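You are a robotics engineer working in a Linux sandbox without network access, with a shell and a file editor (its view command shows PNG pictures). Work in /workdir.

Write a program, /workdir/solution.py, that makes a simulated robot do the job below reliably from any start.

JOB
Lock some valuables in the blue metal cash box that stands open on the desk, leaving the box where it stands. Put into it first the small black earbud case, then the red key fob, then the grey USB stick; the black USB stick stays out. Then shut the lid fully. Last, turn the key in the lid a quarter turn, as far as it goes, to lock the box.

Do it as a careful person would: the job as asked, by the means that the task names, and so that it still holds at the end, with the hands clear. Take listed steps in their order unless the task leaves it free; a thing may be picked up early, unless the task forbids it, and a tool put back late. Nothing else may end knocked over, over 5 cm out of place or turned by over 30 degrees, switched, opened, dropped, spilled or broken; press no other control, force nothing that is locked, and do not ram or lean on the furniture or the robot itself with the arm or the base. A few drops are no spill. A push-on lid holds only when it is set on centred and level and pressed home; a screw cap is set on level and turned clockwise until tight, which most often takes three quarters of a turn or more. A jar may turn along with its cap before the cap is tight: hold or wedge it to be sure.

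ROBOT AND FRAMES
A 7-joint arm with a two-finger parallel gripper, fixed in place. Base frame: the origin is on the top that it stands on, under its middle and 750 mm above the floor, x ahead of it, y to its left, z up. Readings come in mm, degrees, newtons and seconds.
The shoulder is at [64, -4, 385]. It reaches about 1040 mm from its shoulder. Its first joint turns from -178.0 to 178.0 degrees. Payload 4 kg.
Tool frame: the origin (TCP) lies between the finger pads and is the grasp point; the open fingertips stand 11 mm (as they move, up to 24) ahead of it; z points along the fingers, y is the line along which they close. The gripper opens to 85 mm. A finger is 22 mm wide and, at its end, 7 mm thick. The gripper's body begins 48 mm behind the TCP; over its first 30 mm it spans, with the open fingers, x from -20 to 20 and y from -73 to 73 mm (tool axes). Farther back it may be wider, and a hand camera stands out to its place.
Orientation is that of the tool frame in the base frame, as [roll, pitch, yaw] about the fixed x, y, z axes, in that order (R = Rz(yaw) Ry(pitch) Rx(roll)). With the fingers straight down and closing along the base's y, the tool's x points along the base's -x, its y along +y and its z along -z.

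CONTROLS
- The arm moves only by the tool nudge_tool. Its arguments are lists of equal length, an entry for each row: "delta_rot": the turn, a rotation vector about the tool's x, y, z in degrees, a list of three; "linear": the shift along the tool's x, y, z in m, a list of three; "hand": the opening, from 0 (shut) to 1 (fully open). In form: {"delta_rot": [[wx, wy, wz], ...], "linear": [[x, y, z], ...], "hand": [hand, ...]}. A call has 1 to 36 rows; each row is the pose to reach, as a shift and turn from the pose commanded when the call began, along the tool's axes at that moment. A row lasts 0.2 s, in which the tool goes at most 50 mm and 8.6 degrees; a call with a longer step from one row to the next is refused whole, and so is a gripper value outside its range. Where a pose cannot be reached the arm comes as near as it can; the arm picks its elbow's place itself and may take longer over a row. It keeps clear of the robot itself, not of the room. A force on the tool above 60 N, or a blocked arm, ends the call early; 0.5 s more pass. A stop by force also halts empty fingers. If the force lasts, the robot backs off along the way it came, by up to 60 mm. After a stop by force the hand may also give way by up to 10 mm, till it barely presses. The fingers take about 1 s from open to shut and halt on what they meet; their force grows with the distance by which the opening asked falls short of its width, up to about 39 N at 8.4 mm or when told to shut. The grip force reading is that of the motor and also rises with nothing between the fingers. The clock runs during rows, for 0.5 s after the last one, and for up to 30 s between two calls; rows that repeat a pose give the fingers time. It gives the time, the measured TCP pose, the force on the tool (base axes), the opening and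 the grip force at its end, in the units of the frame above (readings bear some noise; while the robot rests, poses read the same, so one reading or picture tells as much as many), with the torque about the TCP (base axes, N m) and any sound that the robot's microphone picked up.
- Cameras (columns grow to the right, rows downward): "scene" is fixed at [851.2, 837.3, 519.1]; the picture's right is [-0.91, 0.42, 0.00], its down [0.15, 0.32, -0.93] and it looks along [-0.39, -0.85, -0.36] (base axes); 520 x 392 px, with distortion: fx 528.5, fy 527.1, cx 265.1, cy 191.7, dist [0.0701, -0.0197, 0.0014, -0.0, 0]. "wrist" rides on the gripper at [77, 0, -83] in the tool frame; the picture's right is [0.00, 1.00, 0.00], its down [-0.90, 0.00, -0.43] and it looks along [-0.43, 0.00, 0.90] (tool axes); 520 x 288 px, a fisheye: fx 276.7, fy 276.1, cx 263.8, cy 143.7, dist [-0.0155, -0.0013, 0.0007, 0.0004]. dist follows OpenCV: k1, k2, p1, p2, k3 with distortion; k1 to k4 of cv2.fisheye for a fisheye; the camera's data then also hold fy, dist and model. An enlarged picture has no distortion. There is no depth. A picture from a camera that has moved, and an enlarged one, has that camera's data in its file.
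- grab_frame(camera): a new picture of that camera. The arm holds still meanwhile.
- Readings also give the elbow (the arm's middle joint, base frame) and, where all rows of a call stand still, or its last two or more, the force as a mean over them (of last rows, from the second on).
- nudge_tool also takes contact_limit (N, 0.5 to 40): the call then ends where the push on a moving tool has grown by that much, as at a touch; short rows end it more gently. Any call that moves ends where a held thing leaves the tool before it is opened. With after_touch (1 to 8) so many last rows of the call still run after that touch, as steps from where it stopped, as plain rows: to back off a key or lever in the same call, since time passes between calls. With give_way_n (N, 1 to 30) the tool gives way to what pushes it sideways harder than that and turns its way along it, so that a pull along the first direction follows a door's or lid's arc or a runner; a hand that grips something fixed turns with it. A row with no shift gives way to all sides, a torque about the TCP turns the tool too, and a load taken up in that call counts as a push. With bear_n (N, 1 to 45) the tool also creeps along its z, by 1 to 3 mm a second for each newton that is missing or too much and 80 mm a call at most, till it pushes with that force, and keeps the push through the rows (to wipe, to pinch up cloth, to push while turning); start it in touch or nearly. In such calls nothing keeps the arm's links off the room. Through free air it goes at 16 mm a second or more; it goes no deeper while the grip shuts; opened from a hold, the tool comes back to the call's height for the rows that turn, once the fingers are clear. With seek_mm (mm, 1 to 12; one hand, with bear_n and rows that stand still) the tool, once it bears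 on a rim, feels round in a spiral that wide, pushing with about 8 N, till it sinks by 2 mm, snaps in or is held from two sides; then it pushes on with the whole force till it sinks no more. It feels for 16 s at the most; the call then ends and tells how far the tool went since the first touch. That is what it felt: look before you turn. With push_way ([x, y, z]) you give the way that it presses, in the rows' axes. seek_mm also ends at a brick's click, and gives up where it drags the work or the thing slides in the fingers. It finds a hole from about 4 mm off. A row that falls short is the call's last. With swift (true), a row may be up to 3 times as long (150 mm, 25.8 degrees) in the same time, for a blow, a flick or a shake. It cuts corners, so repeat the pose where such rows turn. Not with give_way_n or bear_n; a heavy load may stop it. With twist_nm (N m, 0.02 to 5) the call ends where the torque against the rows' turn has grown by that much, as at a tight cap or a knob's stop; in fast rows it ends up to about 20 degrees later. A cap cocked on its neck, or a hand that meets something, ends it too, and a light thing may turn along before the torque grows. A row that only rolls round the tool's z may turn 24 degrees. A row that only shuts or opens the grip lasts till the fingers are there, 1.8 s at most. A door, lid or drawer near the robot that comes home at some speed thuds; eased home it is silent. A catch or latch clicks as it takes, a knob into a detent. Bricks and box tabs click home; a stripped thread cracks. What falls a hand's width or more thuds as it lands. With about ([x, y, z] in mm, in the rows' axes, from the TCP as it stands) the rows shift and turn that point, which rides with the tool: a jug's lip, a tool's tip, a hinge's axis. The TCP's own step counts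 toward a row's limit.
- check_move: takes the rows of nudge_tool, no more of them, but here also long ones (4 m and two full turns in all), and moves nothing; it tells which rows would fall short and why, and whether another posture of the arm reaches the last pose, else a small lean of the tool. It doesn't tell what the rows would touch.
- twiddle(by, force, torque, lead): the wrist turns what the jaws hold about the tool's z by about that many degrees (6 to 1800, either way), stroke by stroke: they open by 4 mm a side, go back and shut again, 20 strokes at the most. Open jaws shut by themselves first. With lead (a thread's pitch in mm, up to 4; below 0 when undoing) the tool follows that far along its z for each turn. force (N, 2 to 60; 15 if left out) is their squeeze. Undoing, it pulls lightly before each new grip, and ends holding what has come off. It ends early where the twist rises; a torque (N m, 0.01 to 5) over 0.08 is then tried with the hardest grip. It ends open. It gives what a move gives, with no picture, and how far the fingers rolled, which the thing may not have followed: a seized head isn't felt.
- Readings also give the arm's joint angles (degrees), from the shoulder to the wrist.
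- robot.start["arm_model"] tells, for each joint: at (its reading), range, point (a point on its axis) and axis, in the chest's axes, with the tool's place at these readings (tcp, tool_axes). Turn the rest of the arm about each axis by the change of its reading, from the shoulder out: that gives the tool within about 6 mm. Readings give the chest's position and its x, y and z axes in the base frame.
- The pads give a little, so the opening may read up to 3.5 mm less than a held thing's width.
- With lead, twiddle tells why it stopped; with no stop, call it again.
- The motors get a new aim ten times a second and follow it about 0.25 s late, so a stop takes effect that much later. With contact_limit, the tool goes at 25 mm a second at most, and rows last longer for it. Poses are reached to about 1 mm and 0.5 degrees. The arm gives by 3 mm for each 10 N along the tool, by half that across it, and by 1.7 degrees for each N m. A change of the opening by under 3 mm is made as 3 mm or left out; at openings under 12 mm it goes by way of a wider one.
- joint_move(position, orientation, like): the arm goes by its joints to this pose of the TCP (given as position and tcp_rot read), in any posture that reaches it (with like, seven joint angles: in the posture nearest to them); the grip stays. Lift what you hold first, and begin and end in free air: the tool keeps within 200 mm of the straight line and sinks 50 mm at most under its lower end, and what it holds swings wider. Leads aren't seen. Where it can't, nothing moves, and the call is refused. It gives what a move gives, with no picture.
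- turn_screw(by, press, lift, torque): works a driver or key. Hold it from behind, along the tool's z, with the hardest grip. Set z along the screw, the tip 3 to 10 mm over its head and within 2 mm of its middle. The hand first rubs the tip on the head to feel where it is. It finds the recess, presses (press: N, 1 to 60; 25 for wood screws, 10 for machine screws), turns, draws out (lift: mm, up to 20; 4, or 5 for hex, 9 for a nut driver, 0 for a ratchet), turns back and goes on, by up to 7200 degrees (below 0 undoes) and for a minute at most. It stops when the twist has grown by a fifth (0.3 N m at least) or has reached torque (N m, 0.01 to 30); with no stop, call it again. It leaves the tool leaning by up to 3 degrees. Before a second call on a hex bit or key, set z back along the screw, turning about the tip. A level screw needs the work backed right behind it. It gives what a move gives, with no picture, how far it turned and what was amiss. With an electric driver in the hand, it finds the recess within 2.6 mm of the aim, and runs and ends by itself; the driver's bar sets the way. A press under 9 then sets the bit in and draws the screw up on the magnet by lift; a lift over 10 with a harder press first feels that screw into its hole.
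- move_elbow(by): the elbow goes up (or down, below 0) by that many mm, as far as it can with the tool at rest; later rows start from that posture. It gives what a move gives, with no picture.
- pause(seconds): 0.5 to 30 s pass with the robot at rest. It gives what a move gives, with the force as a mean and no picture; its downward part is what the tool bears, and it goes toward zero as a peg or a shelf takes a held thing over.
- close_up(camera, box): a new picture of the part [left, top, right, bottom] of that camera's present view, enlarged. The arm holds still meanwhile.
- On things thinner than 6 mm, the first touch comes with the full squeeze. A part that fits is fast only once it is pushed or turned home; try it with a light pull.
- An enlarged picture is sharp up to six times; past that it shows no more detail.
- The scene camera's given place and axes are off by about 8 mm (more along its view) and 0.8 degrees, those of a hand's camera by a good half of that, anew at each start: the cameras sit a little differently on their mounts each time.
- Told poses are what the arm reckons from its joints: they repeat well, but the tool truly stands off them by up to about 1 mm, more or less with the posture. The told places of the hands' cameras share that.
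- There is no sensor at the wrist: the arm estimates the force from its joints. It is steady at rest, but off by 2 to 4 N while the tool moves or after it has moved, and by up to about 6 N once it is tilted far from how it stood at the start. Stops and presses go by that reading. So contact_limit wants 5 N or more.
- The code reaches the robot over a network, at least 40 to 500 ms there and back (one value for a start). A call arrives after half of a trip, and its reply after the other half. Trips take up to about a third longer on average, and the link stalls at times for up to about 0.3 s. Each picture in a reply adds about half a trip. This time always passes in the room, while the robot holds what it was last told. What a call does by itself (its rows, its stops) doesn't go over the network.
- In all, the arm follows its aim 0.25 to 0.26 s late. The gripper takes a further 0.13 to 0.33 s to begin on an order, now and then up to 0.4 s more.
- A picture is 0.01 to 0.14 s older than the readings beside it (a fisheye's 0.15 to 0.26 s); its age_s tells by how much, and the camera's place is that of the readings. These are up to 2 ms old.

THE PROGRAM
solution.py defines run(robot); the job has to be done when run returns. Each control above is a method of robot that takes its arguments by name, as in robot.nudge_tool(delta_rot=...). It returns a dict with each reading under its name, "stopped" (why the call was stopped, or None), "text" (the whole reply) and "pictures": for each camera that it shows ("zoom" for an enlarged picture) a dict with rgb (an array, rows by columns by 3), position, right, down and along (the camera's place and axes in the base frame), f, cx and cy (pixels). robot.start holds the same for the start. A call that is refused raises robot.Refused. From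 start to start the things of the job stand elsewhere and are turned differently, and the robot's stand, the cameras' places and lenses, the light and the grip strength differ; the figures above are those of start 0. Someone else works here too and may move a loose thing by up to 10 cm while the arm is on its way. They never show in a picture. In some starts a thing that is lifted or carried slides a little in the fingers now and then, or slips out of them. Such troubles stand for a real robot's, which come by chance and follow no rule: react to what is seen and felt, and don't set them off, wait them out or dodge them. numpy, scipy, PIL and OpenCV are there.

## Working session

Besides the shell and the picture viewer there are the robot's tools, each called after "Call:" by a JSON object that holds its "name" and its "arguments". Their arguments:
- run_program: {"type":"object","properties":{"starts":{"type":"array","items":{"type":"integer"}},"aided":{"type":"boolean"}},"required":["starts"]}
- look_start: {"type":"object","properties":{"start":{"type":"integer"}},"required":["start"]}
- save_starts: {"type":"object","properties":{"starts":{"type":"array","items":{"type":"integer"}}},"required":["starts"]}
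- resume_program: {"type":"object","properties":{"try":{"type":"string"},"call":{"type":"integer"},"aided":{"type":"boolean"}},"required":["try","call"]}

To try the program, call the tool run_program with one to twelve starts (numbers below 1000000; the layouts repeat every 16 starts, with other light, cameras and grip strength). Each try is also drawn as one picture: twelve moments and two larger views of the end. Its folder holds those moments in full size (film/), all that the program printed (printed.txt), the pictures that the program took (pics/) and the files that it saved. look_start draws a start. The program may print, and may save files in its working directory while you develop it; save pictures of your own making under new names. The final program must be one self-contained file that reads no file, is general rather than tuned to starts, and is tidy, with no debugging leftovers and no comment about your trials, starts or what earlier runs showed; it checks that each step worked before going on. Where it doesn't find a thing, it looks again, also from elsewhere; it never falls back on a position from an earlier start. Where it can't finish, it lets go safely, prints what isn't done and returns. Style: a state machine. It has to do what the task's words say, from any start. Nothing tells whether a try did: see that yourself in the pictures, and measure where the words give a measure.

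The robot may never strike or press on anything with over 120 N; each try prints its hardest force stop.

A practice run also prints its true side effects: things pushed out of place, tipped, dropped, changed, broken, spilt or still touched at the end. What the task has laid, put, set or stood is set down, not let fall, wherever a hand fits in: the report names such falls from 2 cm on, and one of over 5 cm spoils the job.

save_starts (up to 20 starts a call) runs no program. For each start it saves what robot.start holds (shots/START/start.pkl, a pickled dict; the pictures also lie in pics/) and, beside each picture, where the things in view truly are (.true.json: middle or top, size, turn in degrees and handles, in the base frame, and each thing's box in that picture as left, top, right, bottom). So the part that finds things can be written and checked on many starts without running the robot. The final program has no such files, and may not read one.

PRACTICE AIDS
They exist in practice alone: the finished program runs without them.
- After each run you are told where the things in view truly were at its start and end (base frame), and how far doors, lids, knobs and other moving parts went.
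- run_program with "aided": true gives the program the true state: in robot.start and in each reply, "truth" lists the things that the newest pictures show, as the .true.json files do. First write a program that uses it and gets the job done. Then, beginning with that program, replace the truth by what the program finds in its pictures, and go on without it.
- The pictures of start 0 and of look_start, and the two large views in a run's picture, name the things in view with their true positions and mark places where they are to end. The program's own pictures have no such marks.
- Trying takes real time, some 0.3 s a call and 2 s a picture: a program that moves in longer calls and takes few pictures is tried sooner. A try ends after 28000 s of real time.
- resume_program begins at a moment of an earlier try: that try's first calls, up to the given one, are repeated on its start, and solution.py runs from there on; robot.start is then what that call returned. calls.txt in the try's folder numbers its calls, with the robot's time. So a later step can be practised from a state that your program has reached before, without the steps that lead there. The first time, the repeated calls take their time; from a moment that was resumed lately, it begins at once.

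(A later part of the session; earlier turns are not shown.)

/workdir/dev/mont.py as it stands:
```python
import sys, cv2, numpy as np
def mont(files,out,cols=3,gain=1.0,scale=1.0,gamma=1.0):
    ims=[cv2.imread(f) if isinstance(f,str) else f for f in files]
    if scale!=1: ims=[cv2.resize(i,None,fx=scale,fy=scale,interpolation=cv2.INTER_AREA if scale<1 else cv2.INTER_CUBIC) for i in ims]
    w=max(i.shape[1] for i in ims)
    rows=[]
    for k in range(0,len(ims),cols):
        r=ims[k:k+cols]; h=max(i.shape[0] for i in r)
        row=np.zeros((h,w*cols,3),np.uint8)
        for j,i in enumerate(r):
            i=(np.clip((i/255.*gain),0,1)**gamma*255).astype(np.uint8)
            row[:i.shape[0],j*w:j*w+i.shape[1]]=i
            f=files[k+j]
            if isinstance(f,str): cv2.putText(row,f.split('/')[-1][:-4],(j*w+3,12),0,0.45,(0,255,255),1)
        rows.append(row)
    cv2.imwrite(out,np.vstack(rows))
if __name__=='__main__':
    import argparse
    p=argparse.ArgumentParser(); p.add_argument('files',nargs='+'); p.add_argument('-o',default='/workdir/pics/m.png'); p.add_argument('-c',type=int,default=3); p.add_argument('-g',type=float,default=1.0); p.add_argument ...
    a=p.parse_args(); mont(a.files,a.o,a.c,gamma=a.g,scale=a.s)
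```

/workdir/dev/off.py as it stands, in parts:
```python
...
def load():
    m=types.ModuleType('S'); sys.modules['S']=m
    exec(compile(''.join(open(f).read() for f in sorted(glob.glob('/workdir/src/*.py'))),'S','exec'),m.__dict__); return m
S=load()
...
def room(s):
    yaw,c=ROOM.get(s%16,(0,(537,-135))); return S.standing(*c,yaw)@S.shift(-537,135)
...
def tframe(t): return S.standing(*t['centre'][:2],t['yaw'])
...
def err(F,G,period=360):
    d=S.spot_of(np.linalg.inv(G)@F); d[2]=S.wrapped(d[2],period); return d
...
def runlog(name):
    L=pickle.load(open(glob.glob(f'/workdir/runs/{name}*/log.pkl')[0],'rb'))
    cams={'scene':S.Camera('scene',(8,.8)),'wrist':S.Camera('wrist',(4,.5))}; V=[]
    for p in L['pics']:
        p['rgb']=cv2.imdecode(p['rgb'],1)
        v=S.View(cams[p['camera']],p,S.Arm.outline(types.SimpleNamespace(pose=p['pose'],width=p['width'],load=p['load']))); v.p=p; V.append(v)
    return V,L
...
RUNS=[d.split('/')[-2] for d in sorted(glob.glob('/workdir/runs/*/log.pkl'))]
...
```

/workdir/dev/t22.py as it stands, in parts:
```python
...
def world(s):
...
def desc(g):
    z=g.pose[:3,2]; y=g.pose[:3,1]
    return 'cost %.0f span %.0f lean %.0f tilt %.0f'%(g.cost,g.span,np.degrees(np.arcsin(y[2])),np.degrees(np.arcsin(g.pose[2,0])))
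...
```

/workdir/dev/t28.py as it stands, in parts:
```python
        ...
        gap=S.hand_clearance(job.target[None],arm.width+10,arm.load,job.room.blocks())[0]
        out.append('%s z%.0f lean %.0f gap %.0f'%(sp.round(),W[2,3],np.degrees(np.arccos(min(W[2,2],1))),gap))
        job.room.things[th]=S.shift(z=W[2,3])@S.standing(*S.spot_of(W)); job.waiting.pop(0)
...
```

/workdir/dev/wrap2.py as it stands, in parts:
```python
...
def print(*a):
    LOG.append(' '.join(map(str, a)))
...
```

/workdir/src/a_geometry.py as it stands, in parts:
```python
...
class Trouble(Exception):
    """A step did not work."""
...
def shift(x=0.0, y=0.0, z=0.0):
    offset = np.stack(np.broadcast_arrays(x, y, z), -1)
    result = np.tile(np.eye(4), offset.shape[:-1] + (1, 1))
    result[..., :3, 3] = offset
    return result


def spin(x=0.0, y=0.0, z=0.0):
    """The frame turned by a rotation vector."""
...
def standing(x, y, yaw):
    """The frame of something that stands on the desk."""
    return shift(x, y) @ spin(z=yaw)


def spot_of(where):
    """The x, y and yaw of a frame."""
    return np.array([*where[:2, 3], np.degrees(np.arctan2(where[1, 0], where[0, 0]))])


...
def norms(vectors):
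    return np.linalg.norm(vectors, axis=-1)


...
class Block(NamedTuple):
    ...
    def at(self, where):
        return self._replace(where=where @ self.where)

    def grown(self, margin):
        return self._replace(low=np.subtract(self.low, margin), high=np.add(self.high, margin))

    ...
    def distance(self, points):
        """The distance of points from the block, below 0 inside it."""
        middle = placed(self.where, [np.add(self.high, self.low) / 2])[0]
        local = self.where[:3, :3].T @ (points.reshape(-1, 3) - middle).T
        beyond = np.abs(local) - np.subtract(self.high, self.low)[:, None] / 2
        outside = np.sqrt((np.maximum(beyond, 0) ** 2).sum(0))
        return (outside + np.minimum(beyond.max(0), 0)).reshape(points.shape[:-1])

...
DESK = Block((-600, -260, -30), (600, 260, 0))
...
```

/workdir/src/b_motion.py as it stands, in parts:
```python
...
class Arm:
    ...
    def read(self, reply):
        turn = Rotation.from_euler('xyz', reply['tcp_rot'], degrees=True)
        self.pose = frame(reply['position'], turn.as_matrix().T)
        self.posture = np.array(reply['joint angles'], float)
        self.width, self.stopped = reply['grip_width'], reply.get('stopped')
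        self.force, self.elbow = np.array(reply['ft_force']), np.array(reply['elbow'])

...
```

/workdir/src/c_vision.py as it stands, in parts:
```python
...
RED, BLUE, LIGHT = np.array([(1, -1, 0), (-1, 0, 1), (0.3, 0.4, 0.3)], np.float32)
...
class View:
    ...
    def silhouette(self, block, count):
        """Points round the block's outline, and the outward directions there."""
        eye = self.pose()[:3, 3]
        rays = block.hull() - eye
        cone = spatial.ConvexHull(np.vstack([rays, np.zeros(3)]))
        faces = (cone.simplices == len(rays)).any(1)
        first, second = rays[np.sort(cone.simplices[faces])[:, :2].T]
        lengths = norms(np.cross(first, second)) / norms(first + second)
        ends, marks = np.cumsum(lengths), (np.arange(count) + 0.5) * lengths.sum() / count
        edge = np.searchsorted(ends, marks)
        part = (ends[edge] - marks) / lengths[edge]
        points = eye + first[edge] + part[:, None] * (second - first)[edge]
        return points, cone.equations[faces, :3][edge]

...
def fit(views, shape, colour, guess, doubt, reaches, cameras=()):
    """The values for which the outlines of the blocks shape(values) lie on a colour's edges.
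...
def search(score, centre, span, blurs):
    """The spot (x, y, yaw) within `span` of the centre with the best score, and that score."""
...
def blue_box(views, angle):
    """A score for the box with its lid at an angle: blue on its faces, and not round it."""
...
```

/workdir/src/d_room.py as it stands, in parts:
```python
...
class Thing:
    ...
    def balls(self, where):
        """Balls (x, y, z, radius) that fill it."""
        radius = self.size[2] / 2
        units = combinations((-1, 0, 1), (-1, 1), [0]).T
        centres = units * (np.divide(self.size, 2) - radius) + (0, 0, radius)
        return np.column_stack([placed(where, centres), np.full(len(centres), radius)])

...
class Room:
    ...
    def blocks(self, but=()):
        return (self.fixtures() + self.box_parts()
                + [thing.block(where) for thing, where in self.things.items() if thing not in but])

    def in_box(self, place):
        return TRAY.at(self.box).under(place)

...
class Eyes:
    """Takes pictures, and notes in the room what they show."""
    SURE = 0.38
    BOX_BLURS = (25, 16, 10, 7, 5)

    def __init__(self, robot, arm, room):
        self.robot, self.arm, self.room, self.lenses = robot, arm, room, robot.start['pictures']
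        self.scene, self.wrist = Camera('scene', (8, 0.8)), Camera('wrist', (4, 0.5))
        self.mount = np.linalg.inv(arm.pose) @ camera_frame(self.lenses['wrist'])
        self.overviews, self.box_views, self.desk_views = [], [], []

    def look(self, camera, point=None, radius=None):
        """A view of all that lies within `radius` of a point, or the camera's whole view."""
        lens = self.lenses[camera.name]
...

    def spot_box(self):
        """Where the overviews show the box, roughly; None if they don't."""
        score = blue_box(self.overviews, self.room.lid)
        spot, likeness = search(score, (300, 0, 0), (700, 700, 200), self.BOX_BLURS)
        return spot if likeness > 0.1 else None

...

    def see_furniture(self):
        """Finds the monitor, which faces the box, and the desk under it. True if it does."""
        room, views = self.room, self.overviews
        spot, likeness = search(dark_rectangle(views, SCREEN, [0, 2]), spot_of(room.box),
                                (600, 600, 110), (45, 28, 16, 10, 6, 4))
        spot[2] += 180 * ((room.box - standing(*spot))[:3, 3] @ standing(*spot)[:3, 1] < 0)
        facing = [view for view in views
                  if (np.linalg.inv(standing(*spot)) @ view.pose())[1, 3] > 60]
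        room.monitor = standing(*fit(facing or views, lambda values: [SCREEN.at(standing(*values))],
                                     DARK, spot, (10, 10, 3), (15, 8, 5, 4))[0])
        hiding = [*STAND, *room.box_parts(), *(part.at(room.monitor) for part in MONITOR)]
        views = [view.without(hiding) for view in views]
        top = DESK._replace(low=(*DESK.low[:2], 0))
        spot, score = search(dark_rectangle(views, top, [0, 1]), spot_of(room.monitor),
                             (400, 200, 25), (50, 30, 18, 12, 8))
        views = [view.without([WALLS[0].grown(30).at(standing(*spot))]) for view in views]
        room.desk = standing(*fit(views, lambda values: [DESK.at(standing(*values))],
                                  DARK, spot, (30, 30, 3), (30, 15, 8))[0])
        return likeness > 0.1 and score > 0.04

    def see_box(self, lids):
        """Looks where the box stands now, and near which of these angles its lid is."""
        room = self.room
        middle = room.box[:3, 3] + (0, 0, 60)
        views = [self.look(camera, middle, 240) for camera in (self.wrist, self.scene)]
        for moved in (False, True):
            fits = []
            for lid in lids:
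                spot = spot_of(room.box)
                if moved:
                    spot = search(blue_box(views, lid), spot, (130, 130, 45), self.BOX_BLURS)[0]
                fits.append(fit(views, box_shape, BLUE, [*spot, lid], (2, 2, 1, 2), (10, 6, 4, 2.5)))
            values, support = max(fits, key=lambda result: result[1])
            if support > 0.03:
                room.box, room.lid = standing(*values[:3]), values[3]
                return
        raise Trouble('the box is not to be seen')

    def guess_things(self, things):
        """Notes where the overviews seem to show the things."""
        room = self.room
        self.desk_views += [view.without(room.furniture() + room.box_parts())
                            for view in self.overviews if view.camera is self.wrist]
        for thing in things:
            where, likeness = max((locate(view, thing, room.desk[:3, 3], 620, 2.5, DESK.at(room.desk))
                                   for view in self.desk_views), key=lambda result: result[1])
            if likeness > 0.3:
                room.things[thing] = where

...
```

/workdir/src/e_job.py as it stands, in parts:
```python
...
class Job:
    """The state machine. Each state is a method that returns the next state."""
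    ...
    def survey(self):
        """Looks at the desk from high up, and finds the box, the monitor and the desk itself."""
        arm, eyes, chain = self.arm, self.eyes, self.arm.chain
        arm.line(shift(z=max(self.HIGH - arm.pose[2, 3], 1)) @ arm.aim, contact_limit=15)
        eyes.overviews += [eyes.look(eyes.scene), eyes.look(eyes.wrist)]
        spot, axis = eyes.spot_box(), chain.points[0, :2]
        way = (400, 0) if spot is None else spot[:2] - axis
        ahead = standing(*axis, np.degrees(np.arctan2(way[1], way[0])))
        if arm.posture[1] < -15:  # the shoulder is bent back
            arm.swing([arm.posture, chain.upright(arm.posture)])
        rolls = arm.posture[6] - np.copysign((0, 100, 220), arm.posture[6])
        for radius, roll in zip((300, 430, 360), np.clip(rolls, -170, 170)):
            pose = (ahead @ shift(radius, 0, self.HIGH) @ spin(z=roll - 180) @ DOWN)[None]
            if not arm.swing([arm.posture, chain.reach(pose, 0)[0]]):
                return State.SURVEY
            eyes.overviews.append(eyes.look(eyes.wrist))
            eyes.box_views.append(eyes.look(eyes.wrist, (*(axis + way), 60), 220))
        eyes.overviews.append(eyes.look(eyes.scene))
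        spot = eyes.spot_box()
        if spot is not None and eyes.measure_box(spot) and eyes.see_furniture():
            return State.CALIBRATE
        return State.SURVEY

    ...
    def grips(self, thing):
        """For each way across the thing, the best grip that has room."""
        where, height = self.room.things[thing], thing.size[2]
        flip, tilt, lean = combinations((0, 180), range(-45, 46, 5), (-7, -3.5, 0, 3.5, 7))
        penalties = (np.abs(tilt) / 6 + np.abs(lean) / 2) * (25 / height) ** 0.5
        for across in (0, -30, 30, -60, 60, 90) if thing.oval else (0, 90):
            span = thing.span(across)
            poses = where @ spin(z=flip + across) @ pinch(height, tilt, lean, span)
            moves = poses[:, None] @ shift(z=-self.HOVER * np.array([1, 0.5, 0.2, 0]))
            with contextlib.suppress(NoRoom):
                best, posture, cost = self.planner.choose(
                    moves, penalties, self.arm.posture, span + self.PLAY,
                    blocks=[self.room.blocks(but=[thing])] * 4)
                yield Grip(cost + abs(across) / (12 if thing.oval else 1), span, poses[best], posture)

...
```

```bash
cd /workdir && python3 - <<'E'
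p='src/d_room.py'; s=open(p).read()
old=s[s.index("    def spot_box(self)"):s.index("    def see_furniture")]
new='''    def spot_box(self, views):
        """Where the views show the box, roughly; None if they don't."""
        score = blue_box(views, self.room.lid)
        spot, likeness = search(score, (300, 0, 0), (700, 700, 200), self.BOX_BLURS)
        return spot if likeness > 0.1 else None

    def measure_box(self, spot):
        """Fits the box and the cameras' errors to the views so far. True if they agree."""
        values, support = fit(self.overviews + self.box_views, box_shape, BLUE,
                              [*spot, self.room.lid], (50, 50, 20, 0.3), self.BOX_REACHES,
                              (self.scene, self.wrist))
        self.room.box = standing(*values[:3])
        return support > 0.04

'''
s=s.replace(old,new)
s=s.replace('''    BOX_BLURS = (25, 16, 10, 7, 5)
''','''    BOX_BLURS = (25, 16, 10, 7, 5)
    BOX_REACHES = (40, 28, 20, 14, 10, 6, 4, 2.5, 2.5)
''')
old=s[s.index("        for moved in (False, True):"):s.index("            values, support = max(fits")]
new='''        for moved in (False, True):
            fits = []
            for lid in lids:
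                spot, doubt, reaches = spot_of(room.box), (2, 2, 1, 2), self.BOX_REACHES[4:]
                if moved:
                    spot = search(blue_box(views, lid), spot, (130, 130, 45), self.BOX_BLURS)[0]
                    doubt, reaches = (30, 30, 10, 2), self.BOX_REACHES[1:]
                fits.append(fit(views, box_shape, BLUE, [*spot, lid], doubt, reaches))
'''
s=s.replace(old,new)
open(p,'w').write(s)
p='src/e_job.py'; s=open(p).read()
s=s.replace("spot, axis = eyes.spot_box(), chain","spot, axis = eyes.spot_box(eyes.overviews[-2:]), chain")
s=s.replace("        spot = eyes.spot_box()\n","        spot = eyes.spot_box([view for view in eyes.overviews + eyes.box_views\n                              if view.camera is eyes.wrist])\n")
open(p,'w').write(s)
E
cd dev; cat > t37.py <<'E'
from off import *
import time
part=int(sys.argv[1])
names=[r for r in RUNS if int(r[:3])>=20 and r!='021_start6']
for name in names[part::2]:
    V,L=runlog(name); W=[v for v in V if v.p['tag']=='SURVEY']; T=tframe(W[-1].p['T']['cash box']); s=int(name.split('start')[1]); R=room(s)
    job=S.Job(types.SimpleNamespace(start=L['start'])); E=job.eyes; rm=job.room
    for v in V: v.camera=E.wrist if v.p['camera']=='wrist' else E.scene
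    E.overviews=[W[k] for k in (0,1,2,4,6,8)]; E.box_views=[W[k] for k in (3,5,7)]
    ok=E.measure_box(E.spot_box([v for v in W if v.camera is E.wrist])); e1=err(rm.box,T); ok&=E.see_furniture()
    M=tframe(W[-1].p['T']['monitor'])@S.spin(z=180)@S.shift(y=26); m1=err(rm.monitor,M)
    E.box_views+=[v for v in V if v.p['tag']=='CALIBRATE']
    ok&=E.measure_box(S.spot_of(rm.box)); ok&=E.see_furniture(); box=rm.box
    C=[v for v in V if v.p['tag']=='CARRY'][:2]; res=[]
    for d in ((6,-6,2),(15,10,4),(-20,25,-8),(60,-50,20),(0,-35,0)):
        rm.box=box@S.standing(*d); rm.lid=100; it=iter(C); E.look=lambda *a:next(it)
        if len(C)<2 or name=='026_start41': break
        try: E.see_box([100]); res.append(int(S.norms(err(rm.box,T)[:2])))
        except S.Trouble: res.append('X')
    print(name[:3],s,int(ok),e1,err(box,T),'mon',m1.round(),err(rm.monitor,M).round(),'desk',err(rm.desk,R@S.shift(445,-65)).round(),res,flush=True)
E
(OMP_NUM_THREADS=1 python3 t37.py 0 > /tmp/a0.txt & OMP_NUM_THREADS=1 python3 t37.py 1 > /tmp/a6.txt; wait); cat /tmp/a0.txt /tmp/a6.txt | tr -s ' '
```

```text
020 0 1 [-0.4 -1.3 -0.4] [-0.1 -1.1 -0.3] mon [ 4. -2. -0.] [ 4. -4. -1.] desk [-2. 3. -0.] [1, 0, 0, 0, 0]
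020 9 1 [-0.3 0. 0. ] [ 0.1 -0.1 -0.1] mon [ 1. -1. 1.] [ 0. -2. 0.] desk [-5. 5. -0.] [0, 0, 0, 0, 35]
021 3 1 [-0.9 -0.7 0.2] [-0.6 -1. 0.1] mon [-1. 4. -1.] [-1. -2. 0.] desk [0. 4. 0.] [2, 1, 30, 1, 1]
021 7 1 [0.2 0.2 0.5] [-0.1 0.1 0.4] mon [ 2. -0. 1.] [ 1. -0. 1.] desk [-7. 3. -0.] [0, 18, 0, 0, 0]
022 10 1 [-0.1 0. -0.1] [-0. -0. -0.1] mon [3. 3. 1.] [3. 1. 0.] desk [-7. 3. -0.] [1, 14, 0, 0, 0]
022 12 1 [-0.4 -0.4 0.2] [-0.3 -0.6 0.2] mon [ 1. -2. 0.] [ 2. -2. 0.] desk [-1. 4. -0.] [2, 0, 0, 0, 0]
022 5 1 [-1.3 -1.1 -0.4] [-1.1 -0.8 -0.5] mon [ 0. -1. 0.] [ 0. -2. -0.] desk [-3. 4. 0.] [1, 0, 0, 0, 0]
023 1 1 [-1.3 -1.1 -0.3] [-1. -1. -0.1] mon [-3. -4. 0.] [-2. -2. 0.] desk [-5. 5. 0.] []
023 14 1 [-1.3 -1.1 -0.3] [-1. -1. -0.1] mon [-4. -4. 0.] [-2. -1. 0.] desk [-6. 8. -0.] []
023 16 1 [-1. -0.2 -0.5] [-0.7 -0.2 -0.5] mon [-5. -2. 0.] [-3. -3. 0.] desk [-4. 3. -0.] [4, 1, 1, 1, 1]
023 24 1 [-1.7 0.1 0.6] [-1.6 -0.1 0.6] mon [-2. -5. 1.] [-1. -5. 0.] desk [1. 1. 0.] [4, 1, 1, 1, 1]
023 28 1 [-2.4 -0.2 0.3] [-2. -0.3 0.4] mon [-1. -2. 0.] [-0. -2. 0.] desk [-0. 3. 0.] [1, 1, 1, 1, 1]
026 14 1 [-1.2 -1. -0.3] [-1. -1. -0.2] mon [-3. -4. 0.] [-2. -2. 0.] desk [-4. 5. 0.] [2, 1, 1, 1, 1]
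026 19 1 [-0.7 -2.1 0.1] [-0.5 -2.1 0.1] mon [-4. -2. 0.] [-3. -1. 0.] desk [-8. 5. -0.] [6, 1, 1, 1, 1]
026 22 1 [ 0.3 -0.3 0.9] [ 0.3 -0.5 0.8] mon [ 2. -1. 0.] [ 1. -1. 0.] desk [-0. 4. 0.] [1, 0, 0, 0, 0]
026 25 1 [0.9 0.4 0.2] [0.9 0. 0.1] mon [ 0. -2. -0.] [ 0. -3. -0.] desk [-5. 3. 0.] [1, 2, 1, 1, 34]
026 27 1 [ 0. -0.8 -0.2] [ 0. -0.6 -0.1] mon [-0. -3. 0.] [ 1. -3. 0.] desk [-3. 4. 0.] [5, 0, 0, 0, 0]
026 31 1 [-0.2 -1. 0.1] [-0.1 -0.9 0.1] mon [4. 3. 1.] [5. 5. 1.] desk [-2. 3. 0.] [0, 1, 1, 1, 1]
020 4 1 [ 0.9 -0.7 -0.5] [ 0.9 0.2 -0.2] mon [-2. -2. -0.] [ 2. -2. -0.] desk [-5. 3. 0.] [2, 16, 1, 1, 1]
021 2 1 [ 1.1 -2. 0.1] [ 0.9 -1.9 0.1] mon [-2. 1. -1.] [ 1. 2. -1.] desk [-8. 4. 0.] [2, 1, 1, 1, 1]
021 4 1 [ 1. -0.4 -0.4] [ 0.9 0.2 -0.2] mon [-1. -2. -0.] [ 2. -2. -0.] desk [-3. 3. 0.] [1, 1, 1, 1, 1]
021 8 1 [ 0.7 -1.2 0.4] [ 0.5 -1.1 0.5] mon [ 4. -2. 0.] [ 4. -2. 0.] desk [-2. 4. 0.] [5, 1, 1, 1, 1]Traceback (most recent call last):
  File "/workdir/dev/t37.py", line 18, in <module>
    try: E.see_box([100]); res.append(int(S.norms(err(rm.box,T)[:2])))
         ~~~~~~~~~^^^^^^^
  File "S", line 922, in see_box
  File "S", line 579, in fit
  File "S", line 543, in edges
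  File "S", line 536, in silhouette
IndexError: index 0 is out of bounds for axis 0 with size 0
```

```bash
cd /workdir && python3 - <<'E'
p='src/d_room.py'; s=open(p).read()
old=s[s.index("        for moved in (False, True):"):s.index("    def guess_things")]
new='''        spot, fits = spot_of(room.box), []
        for lid in lids:
            moved = search(blue_box(views, lid), spot, (130, 130, 45), self.BOX_BLURS)[0]
            for guess, doubt, reach, favour in ((spot, 4, 4, 1.2), (moved, 30, 1, 1)):
                values, support = fit(views, box_shape, BLUE, [*guess, lid],
                                      (doubt, doubt, doubt / 2, 2), self.BOX_REACHES[reach:])
                fits.append((support * favour, *values))
        support, *spot, lid = max(fits)
        if support < 0.03:
            raise Trouble('the box is not to be seen')
        room.box, room.lid = standing(*spot), lid

'''
s=s.replace(old,new)
open(p,'w').write(s)
p='src/c_vision.py'; s=open(p).read()
s=s.replace('''        faces = (cone.simplices == len(rays)).any(1)
''','''        faces = (cone.simplices == len(rays)).any(1) | (len(rays) not in cone.vertices)
''')
open(p,'w').write(s)
E
cd dev; cat > t38.py <<'E'
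from off import *
import time
part=int(sys.argv[1])
names=[r for r in RUNS if int(r[:3])>=20 and r not in('021_start6','026_start41')]
rng=np.random.default_rng(part)
for name in names[part::2]:
    V,L=runlog(name); W=[v for v in V if v.p['tag']=='SURVEY']
    job=S.Job(types.SimpleNamespace(start=L['start'])); E=job.eyes; rm=job.room
    for v in V: v.camera=E.wrist if v.p['camera']=='wrist' else E.scene
    E.overviews=[W[k] for k in (0,1,2,4,6,8)]; E.box_views=[W[k] for k in (3,5,7)]+[v for v in V if v.p['tag']=='CALIBRATE']
    E.measure_box(E.spot_box([v for v in W if v.camera is E.wrist])); T0=tframe(W[-1].p['T']['cash box']); bias=rm.box@np.linalg.inv(T0); res=[]; t0=time.process_time()
    for a,b in zip(V,V[1:]):
        if a.p['tag'] in('CARRY','CHECK_LID') and b.p['camera']=='scene' and a.p['tag']==b.p['tag']:
            T=bias@tframe(b.p['T']['cash box']); shut=a.p['tag']=='CHECK_LID'; r=[]
            for d in ((0,0,0),rng.uniform(-1,1,3)*(25,25,6)):
                rm.box=T@S.standing(*d); it=iter((a,b)); E.look=lambda *a:next(it)
                try: E.see_box([0,8,20,100] if shut else [100]); r.append('%.0f'%S.norms(err(rm.box,T)[:2])+('(%.0f)'%rm.lid if abs(rm.lid-100*(not shut))>1.4 else ''))
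                except S.Trouble: r.append('X')
            res.append('/'.join(r))
    print(name[:3],name[9:],*res,'cpu %.0f'%(time.process_time()-t0),flush=True)
E
(OMP_NUM_THREADS=1 timeout 570 python3 t38.py 0 > /tmp/a0.txt & OMP_NUM_THREADS=1 timeout 570 python3 t38.py 1 > /tmp/a6.txt; wait); paste /tmp/a0.txt /tmp/a6.txt
```

```text
020 0 0/0 0/0 0/1 0/0 0/0 cpu 13	020 4 1/2 1/1 cpu 3
020 9 0/1 0/0 0/0 0/0 1/1 cpu 13	021 2 1/1 1/1 1/1 1/0 0/0 cpu 13
021 3 0/0 0/0 0/1 1/1 1/0 cpu 13	021 4 1/1 0/0 0/0 0/0 1/1 cpu 13
021 7 0/0 0/0 0/0 0/0 1/1 cpu 13	021 8 0/0 0/0 1/1 1/1 1/2 cpu 13
022 10 0/1 1/1 0/0 1/1 0/0 cpu 13	022 11 0/1 2/2 1/2 1/1 2/2 cpu 13
022 12 0/0 1/1 0/0 1/1 0/0 cpu 13	022 17 1/1 1/1 1/1 0/0 1/1 cpu 14
022 5 1/1 1/1 0/0 1/1 0/0 cpu 13	022 6 1/1 3/3 1/1 1/1 1/1 cpu 13
023 1 cpu 0	023 13 0/2 1/0 0/1 1/1 1/1 cpu 13
023 14 cpu 0	023 15 1/1 1/0 1/1 0/0 1/1 cpu 13
023 16 0/0 0/1 0/0 0/1 0/0 cpu 13	023 20 1/0 1/1 0/0 1/1 0/1 cpu 13
023 24 1/2 0/1 0/1 1/1 0/0 cpu 13	023 25 cpu 0
023 28 1/1 3/3 1/1 1/1 1/1 cpu 13	023 29 0/0 1/1 0/1 1/1 1/0 cpu 12
026 14 1/1 2/3 1/2 1/1 1/1 cpu 12	026 18 1/1 0/0 0/0 0/0 0/0 cpu 12
026 19 0/0 1/1 0/0 1/1 0/0 cpu 13	026 21 0/0 1/1 0/0 0/0 1/1 cpu 13
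026 22 0/1 1/1 1/1 0/0 1/0 cpu 13	026 23 0/0 1/0 0/0 0/0 0/1 cpu 13
026 25 0/0 0/0 0/0 0/0 0/0 cpu 14	026 26 0/1 0/1 0/0 1/1 0/0 cpu 13
026 27 1/1 1/1 0/1 1/1 1/1 cpu 13	026 30 0/0 2/1 0/1 1/1 0/0 cpu 13
026 31 1/1 0/0 0/0 0/1 0/1 cpu 14	
```

```bash
cd /workdir/dev && cat > t39.py <<'E'
from t22 import *
part=int(sys.argv[1]); rng=np.random.default_rng(part)
src=''.join(open(f).read() for f in sorted(glob.glob('/workdir/src/*.py')))
S2=types.ModuleType('S2'); sys.modules['S2']=S2; exec(compile(src.replace('range(-45, 46, 5)','range(-70, 71, 5)'),'S2','exec'),S2.__dict__)
tot={}
for s in range(part,16,2):
    job=world(s); rm=job.room; R=np.linalg.inv(room(s)); j2=S2.Job(job.robot); j2.room=j2.planner.room=rm
    for th in (S.CASE,S.FOB,S.GREY_STICK):
        if th not in rm.things: continue
        home=rm.things[th]; n=0
        while n<7:
            a=rng.uniform(0,2*np.pi); w=S.shift(*rng.uniform(50,100)*np.array([np.cos(a),np.sin(a)]))@home
            B=th.balls(w); gap=min((b.distance(B[:,:3])-B[:,3]).min() for b in rm.blocks(but=[th]))
            if gap<8 or rm.in_box(w[:3,3]) or S.DESK.grown((-35,-35,50)).at(rm.desk).distance(w[:3,3])>0: continue
            n+=1; rm.things[th]=w
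            g=next(job.grips(th),None); k='ok'
            if g is None or (g.span>50 and not th.oval):
                try: g2=next(j2.grips(th),None)
                except S.NoRoom: g2=None
                k=('none' if g is None else 'long')+'>'+('none' if g2 is None else 'long' if g2.span>=50 and not th.oval else 'ok')
                print(s,th.name[4:9],S.spot_of(R@w).round(),'gap %.0f'%gap,k,desc(g2) if g2 else '',flush=True)
            tot[th.name[4:9],k]=tot.get((th.name[4:9],k),0)+1
            rm.things[th]=home
        del rm.things[th]
print(sorted(tot.items()))
E
(OMP_NUM_THREADS=1 timeout 570 python3 t39.py 0 > /tmp/a0.txt & OMP_NUM_THREADS=1 timeout 570 python3 t39.py 1 > /tmp/a6.txt; wait); cat /tmp/a0.txt /tmp/a6.txt | tr -s ' '
```

```text
0 grey [ 86. -214. -90.] gap 54 long>long cost 117 span 56 lean 0 tilt -25
4 grey [ 118. -284. -90.] gap 23 none>none 
10 grey [ 127. -290. -90.] gap 17 none>none 
12 grey [ 117. -207. -90.] gap 47 long>long cost 126 span 56 lean -6 tilt -25
12 grey [ 191. -138. -90.] gap 14 none>none 
12 grey [ 90. -240. -90.] gap 67 long>long cost 117 span 56 lean 0 tilt -30
12 grey [ 106. -216. -90.] gap 56 long>long cost 121 span 56 lean -3 tilt -30
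12 grey [ 150. -284. -90.] gap 23 none>none 
[(('earbu', 'ok'), 56), (('grey ', 'long>long'), 4), (('grey ', 'none>none'), 4), (('grey ', 'ok'), 48), (('key f', 'ok'), 56)]
3 earbu [ 810. -151. 171.] gap 14 none>none 
3 earbu [ 861. -126. 171.] gap 8 none>none 
3 grey [ 101. -270. -90.] gap 37 none>none 
3 grey [ 170. -290. -90.] gap 17 none>ok cost 69 span 18 lean 3 tilt 65
5 grey [ 251. -210. -90.] gap 13 long>long cost 111 span 56 lean 0 tilt -0
7 grey [ 125. -282. -90.] gap 25 none>none 
9 earbu [424. 27. -82.] gap 11 none>none 
9 grey [ 104. -212. -90.] gap 52 long>long cost 123 span 56 lean 6 tilt 30
9 grey [ 200. -135. -90.] gap 23 none>none 
9 grey [ 115. -228. -90.] gap 68 long>long cost 114 span 56 lean 0 tilt 25
9 grey [ 128. -221. -90.] gap 61 long>long cost 115 span 56 lean 0 tilt -25
9 grey [ 104. -192. -90.] gap 32 none>none 
11 grey [ 185. -136. -90.] gap 36 long>long cost 137 span 56 lean 7 tilt 10
13 grey [ 135. -198. -90.] gap 38 none>none 
13 grey [ 146. -180. -90.] gap 20 none>none 
13 grey [ 134. -174. -90.] gap 14 none>none 
13 grey [ 166. -287. -90.] gap 20 none>none 
13 grey [ 118. -181. -90.] gap 21 none>none 
[(('earbu', 'none>none'), 3), (('earbu', 'ok'), 53), (('grey ', 'long>long'), 5), (('grey ', 'none>none'), 9), (('grey ', 'none>ok'), 1), (('grey ', 'ok'), 41), (('key f', 'ok'), 56)]
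```

```bash
cd /workdir && ls && ls dev src && wc -l src/* && cat dev/build.sh && cat dev/wrap2.py && cat dev/brief.py
```

```text
__pycache__
dev
pics
runs
shots
solution.py
src
start0
dev:
base.py
brief.py
build.sh
c_vision_old.py
exp_case.py
exp_grip.py
fake.py
geo.py
kin.py
mont.py
off.py
p0.npy
plot.py
src_aided
t1.py
t10.py
t11.py
t12.py
t13.py
t14.py
t15.py
t16.py
t17.py
t18.py
t19.py
t2.py
t20.py
t21.py
t22.py
t23.py
t24.py
t25.py
t26.py
t27.py
t28.py
t3.py
t30.py
t31.py
t32.py
t33.py
t34.py
t35.py
t36.py
t37.py
t38.py
t39.py
t4.py
t5.py
t6.py
t7.py
t8.py
t9.py
tones.pkl
wrap1.py
wrap2.py
x1.py

src:
a_geometry.py
b_motion.py
c_vision.py
d_room.py
e_job.py
  151 src/a_geometry.py
  310 src/b_motion.py
  271 src/c_vision.py
  240 src/d_room.py
  381 src/e_job.py
 1353 total
#!/bin/bash
cd /workdir; cat src/*.py $1 > solution.py; python3 -m py_compile solution.py && wc -l solution.py


# ======== dev: logging only
import pickle, time, builtins, traceback
LOG = []
def print(*a):
    LOG.append(' '.join(map(str, a)))
np.set_printoptions(precision=1, suppress=True, linewidth=170)
NAMES = {CASE: 'earbud case', FOB: 'key fob', GREY_STICK: 'USB stick', STOWED_STICK: 'USB stick', BLACK_STICK: 'black'}
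def tframe(t):
    return shift(z=t['foot_top_z'][0]) @ standing(*t['centre'][:2], t['yaw'] + 90 * (t['name'] in ('USB stick', 'black')))
def terr(F, t, period=360):
    d = spot_of(np.linalg.inv(tframe(t)) @ F); d[2] = wrapped(d[2], period); return d
class Spy:
    def __init__(s, robot):
        s.r = robot; s.start = robot.start; s.Refused = robot.Refused; s.T = {}; s.pics = []; s.tag = ''; s.n = 0; s.last = robot.start; s.upd(robot.start)
    def upd(s, r):
        st = [t for t in r.get('truth') or [] if t['name'] == 'USB stick']
        if len(st) == 2: st[1]['name'] = 'black'
        elif len(st) == 1 and 'black' in s.T and np.linalg.norm(np.subtract(st[0]['centre'], s.T['black']['centre'])) < 12: st[0]['name'] = 'black'
        for t in r.get('truth') or []:
            o = s.T.get(t['name'])
            mine = hasattr(type(s), 'x') or ('job' in s.__dict__ and s.job.waiting and NAMES[s.job.waiting[0]] == t['name'] and s.tag in ('CARRY', 'SET_DOWN', 'CHECK_THING'))
            if o and 'coin' not in t['name'] and 'box ' not in t['name'] and 'cord' not in t['name'] and np.abs(np.subtract(o['centre'], t['centre'])).max() > 4 and not mine:
                print('   MOVED', t['name'], o['centre'], t['centre'], t.get('tilt'), s.tag, s.n)
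            s.T[t['name']] = t
    def __getattr__(s, k):
        def f(**kw):
            s.n += 1
            try: r = getattr(s.r, k)(**kw)
            except s.Refused as e: print('   REFUSED', s.n, k, e); raise
            s.upd(r); j = s.job
            if k == 'close_up':
                p = dict(r['pictures']['zoom']); p.update(camera=kw['camera'], tag=s.tag, T=dict(s.T), seen=r.get('truth'), pose=j.arm.pose, width=j.arm.width, load=j.arm.load, n=s.n, todo=len(j.waiting), room=dict(j.room.__dict__, things={t.name: w for t, w in j.room.things.items()})); s.pics.append(p)
            else:
                s.last = r
                if j.held is not None and k == 'joint_move': print('     via', np.round(r['position']), r['grip_width'], r['time_s'])
                if s.tag == 'GRASP' and j.waiting[0] is GREY_STICK and k == 'nudge_tool': print('     at', np.round(r['position'], 1), np.round(r['joint angles']), r['grip_width'], r['ft_force'])
                if r.get('stopped') or r.get('heard'): print('   STOP', s.n, k, r['position'], r['ft_force'], r['grip_width'], str(r['stopped'])[:60], r.get('heard'))
                elif s.tag in ('CLOSE_LID', 'TURN_KEY') and len(kw.get('hand', ())) > 12: print('     row', s.n, r['position'], r['ft_force'], r['wrist_torque'], r['grip_width'])
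            return r
        return f
def logged(fn, say):
    def f(*a, **k):
        r = fn(*a, **k); say(r, *a, **k); return r
    return f
def run(robot):
    global fit, locate, search
    spy = Spy(robot); spy.job = job = Job(spy); T = spy.T; keep = fit, locate, search
    def on_locate(r, view, thing, centre, half, *a):
        if half > 300: return
        n = NAMES.get(thing)
        if r[1] > 0.2 or thing in job.waiting[:1]: print('   see', thing.name, '%.2f' % r[1], spot_of(r[0]) if r[1] else '', ('err', terr(r[0], T[n], thing.period)) if r[1] and n in T else '')
    def on_fit(r, views, shape, *a):
        print('   fit', len(views), r[0], '%.3f' % r[1], ('err', terr(standing(*r[0][:3]), T['cash box'])) if shape is box_shape and 'cash box' in T else '', *((job.eyes.wrist.error, job.eyes.scene.error) if len(a) > 4 else ()))
    fit, locate, search = logged(fit, on_fit), logged(locate, on_locate), logged(search, lambda r, *a: print('   search', r[0], '%.2f' % r[1]))
    job.eyes.guess_things = logged(job.eyes.guess_things, lambda r, *a: print('   guess', [(t.name[4:9], spot_of(w)) for t, w in job.room.things.items()]))
    job.eyes.see_clutter = logged(job.eyes.see_clutter, lambda r, *a: (c := [(int(b.low[0]), int(b.low[1]), int(b.high[0]), int(b.high[1])) for b in job.room.clutter]) == spy.__dict__.get('cl') or (print('   clutter', c), setattr(spy, 'cl', c)))
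    def state(name):
        fn = getattr(job, name.lower())
        def f():
            spy.tag = name; a = job.arm; extra = ()
            if not job.waiting and 'cash box key' in T: extra = ('lid', T['cash box lid']['now'], 'key', T['cash box key']['now'], T['cash box']['centre'], T['cash box']['yaw'])
            if name == 'SET_DOWN' and NAMES[job.waiting[0]] in T:
                t = T[NAMES[job.waiting[0]]]; extra = ('slid', placed(np.linalg.inv(a.pose), [t['centre']])[0] - placed(job.held, [(0, 0, job.waiting[0].size[2] / 2)])[0], t['tilt'])
            print(name, spy.n, spy.last['time_s'], a.pose[:3, 3].round(), a.posture.round(), 'w', a.width, 'cpu %.0f' % (time.process_time() - t0), *extra)
            return fn()
        setattr(job, name.lower(), f)
    for st in State:
        if st is not State.END: state(st.name)
    t0 = time.process_time()
    try: job.run()
    except Exception: print(traceback.format_exc()); builtins.print('CRASH')
    finally:
        fit, locate, search = keep
        builtins.print(LOG[-1][:150])
        open('log.txt', 'w').write('\n'.join(LOG) + '\n'); LOG.clear()
        for p in spy.pics: p['rgb'] = cv2.imencode('.png', p['rgb'])[1]
        for p in spy.pics: p['room']['clutter'] = [tuple(b) for b in p['room']['clutter']]
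        pickle.dump(dict(pics=spy.pics, desk=job.room.desk, start={k: v for k, v in robot.start.items()}), open('log.pkl', 'wb'))
import sys,re,glob
for pat in sys.argv[1:]:
  for d in sorted(glob.glob(f'/workdir/runs/{pat}*/log.txt')):
    L=open(d).read().split('\n'); st=[l.split()[0] for l in L if re.match(r'[A-Z_]+ \d',l)]
    ab={'SURVEY':'S','CALIBRATE':'Cal','FIND':'F','APPROACH':'A','GRASP':'G','CARRY':'C','SET_DOWN':'D','CHECK_THING':'T|','CLOSE_LID':'L','CHECK_LID':'l','CHECK_KEY':'k','TURN_KEY':'K','GIVE_UP':'X'}
    print(d.split('/')[-2],''.join(ab.get(s,s) for s in st),'looks',sum('see the black' in l for l in L))
    for l in L:
        if 'left the tool' in l or 'Stopped' in l or 'Not ' in l or 'Error' in l or 'thud' in l or ('MOVED' in l and 'GRASP' not in l) or ('STOP' in l and 'force on the tool changed' not in l): print('   ',l.strip()[:140])
        if 'slid' in l:
            v=[float(x) for x in re.findall(r'slid \[(.*)\]',l)[0].split()]
            if max(map(abs,v))>4: print('    slid',v,l.split()[1])
```

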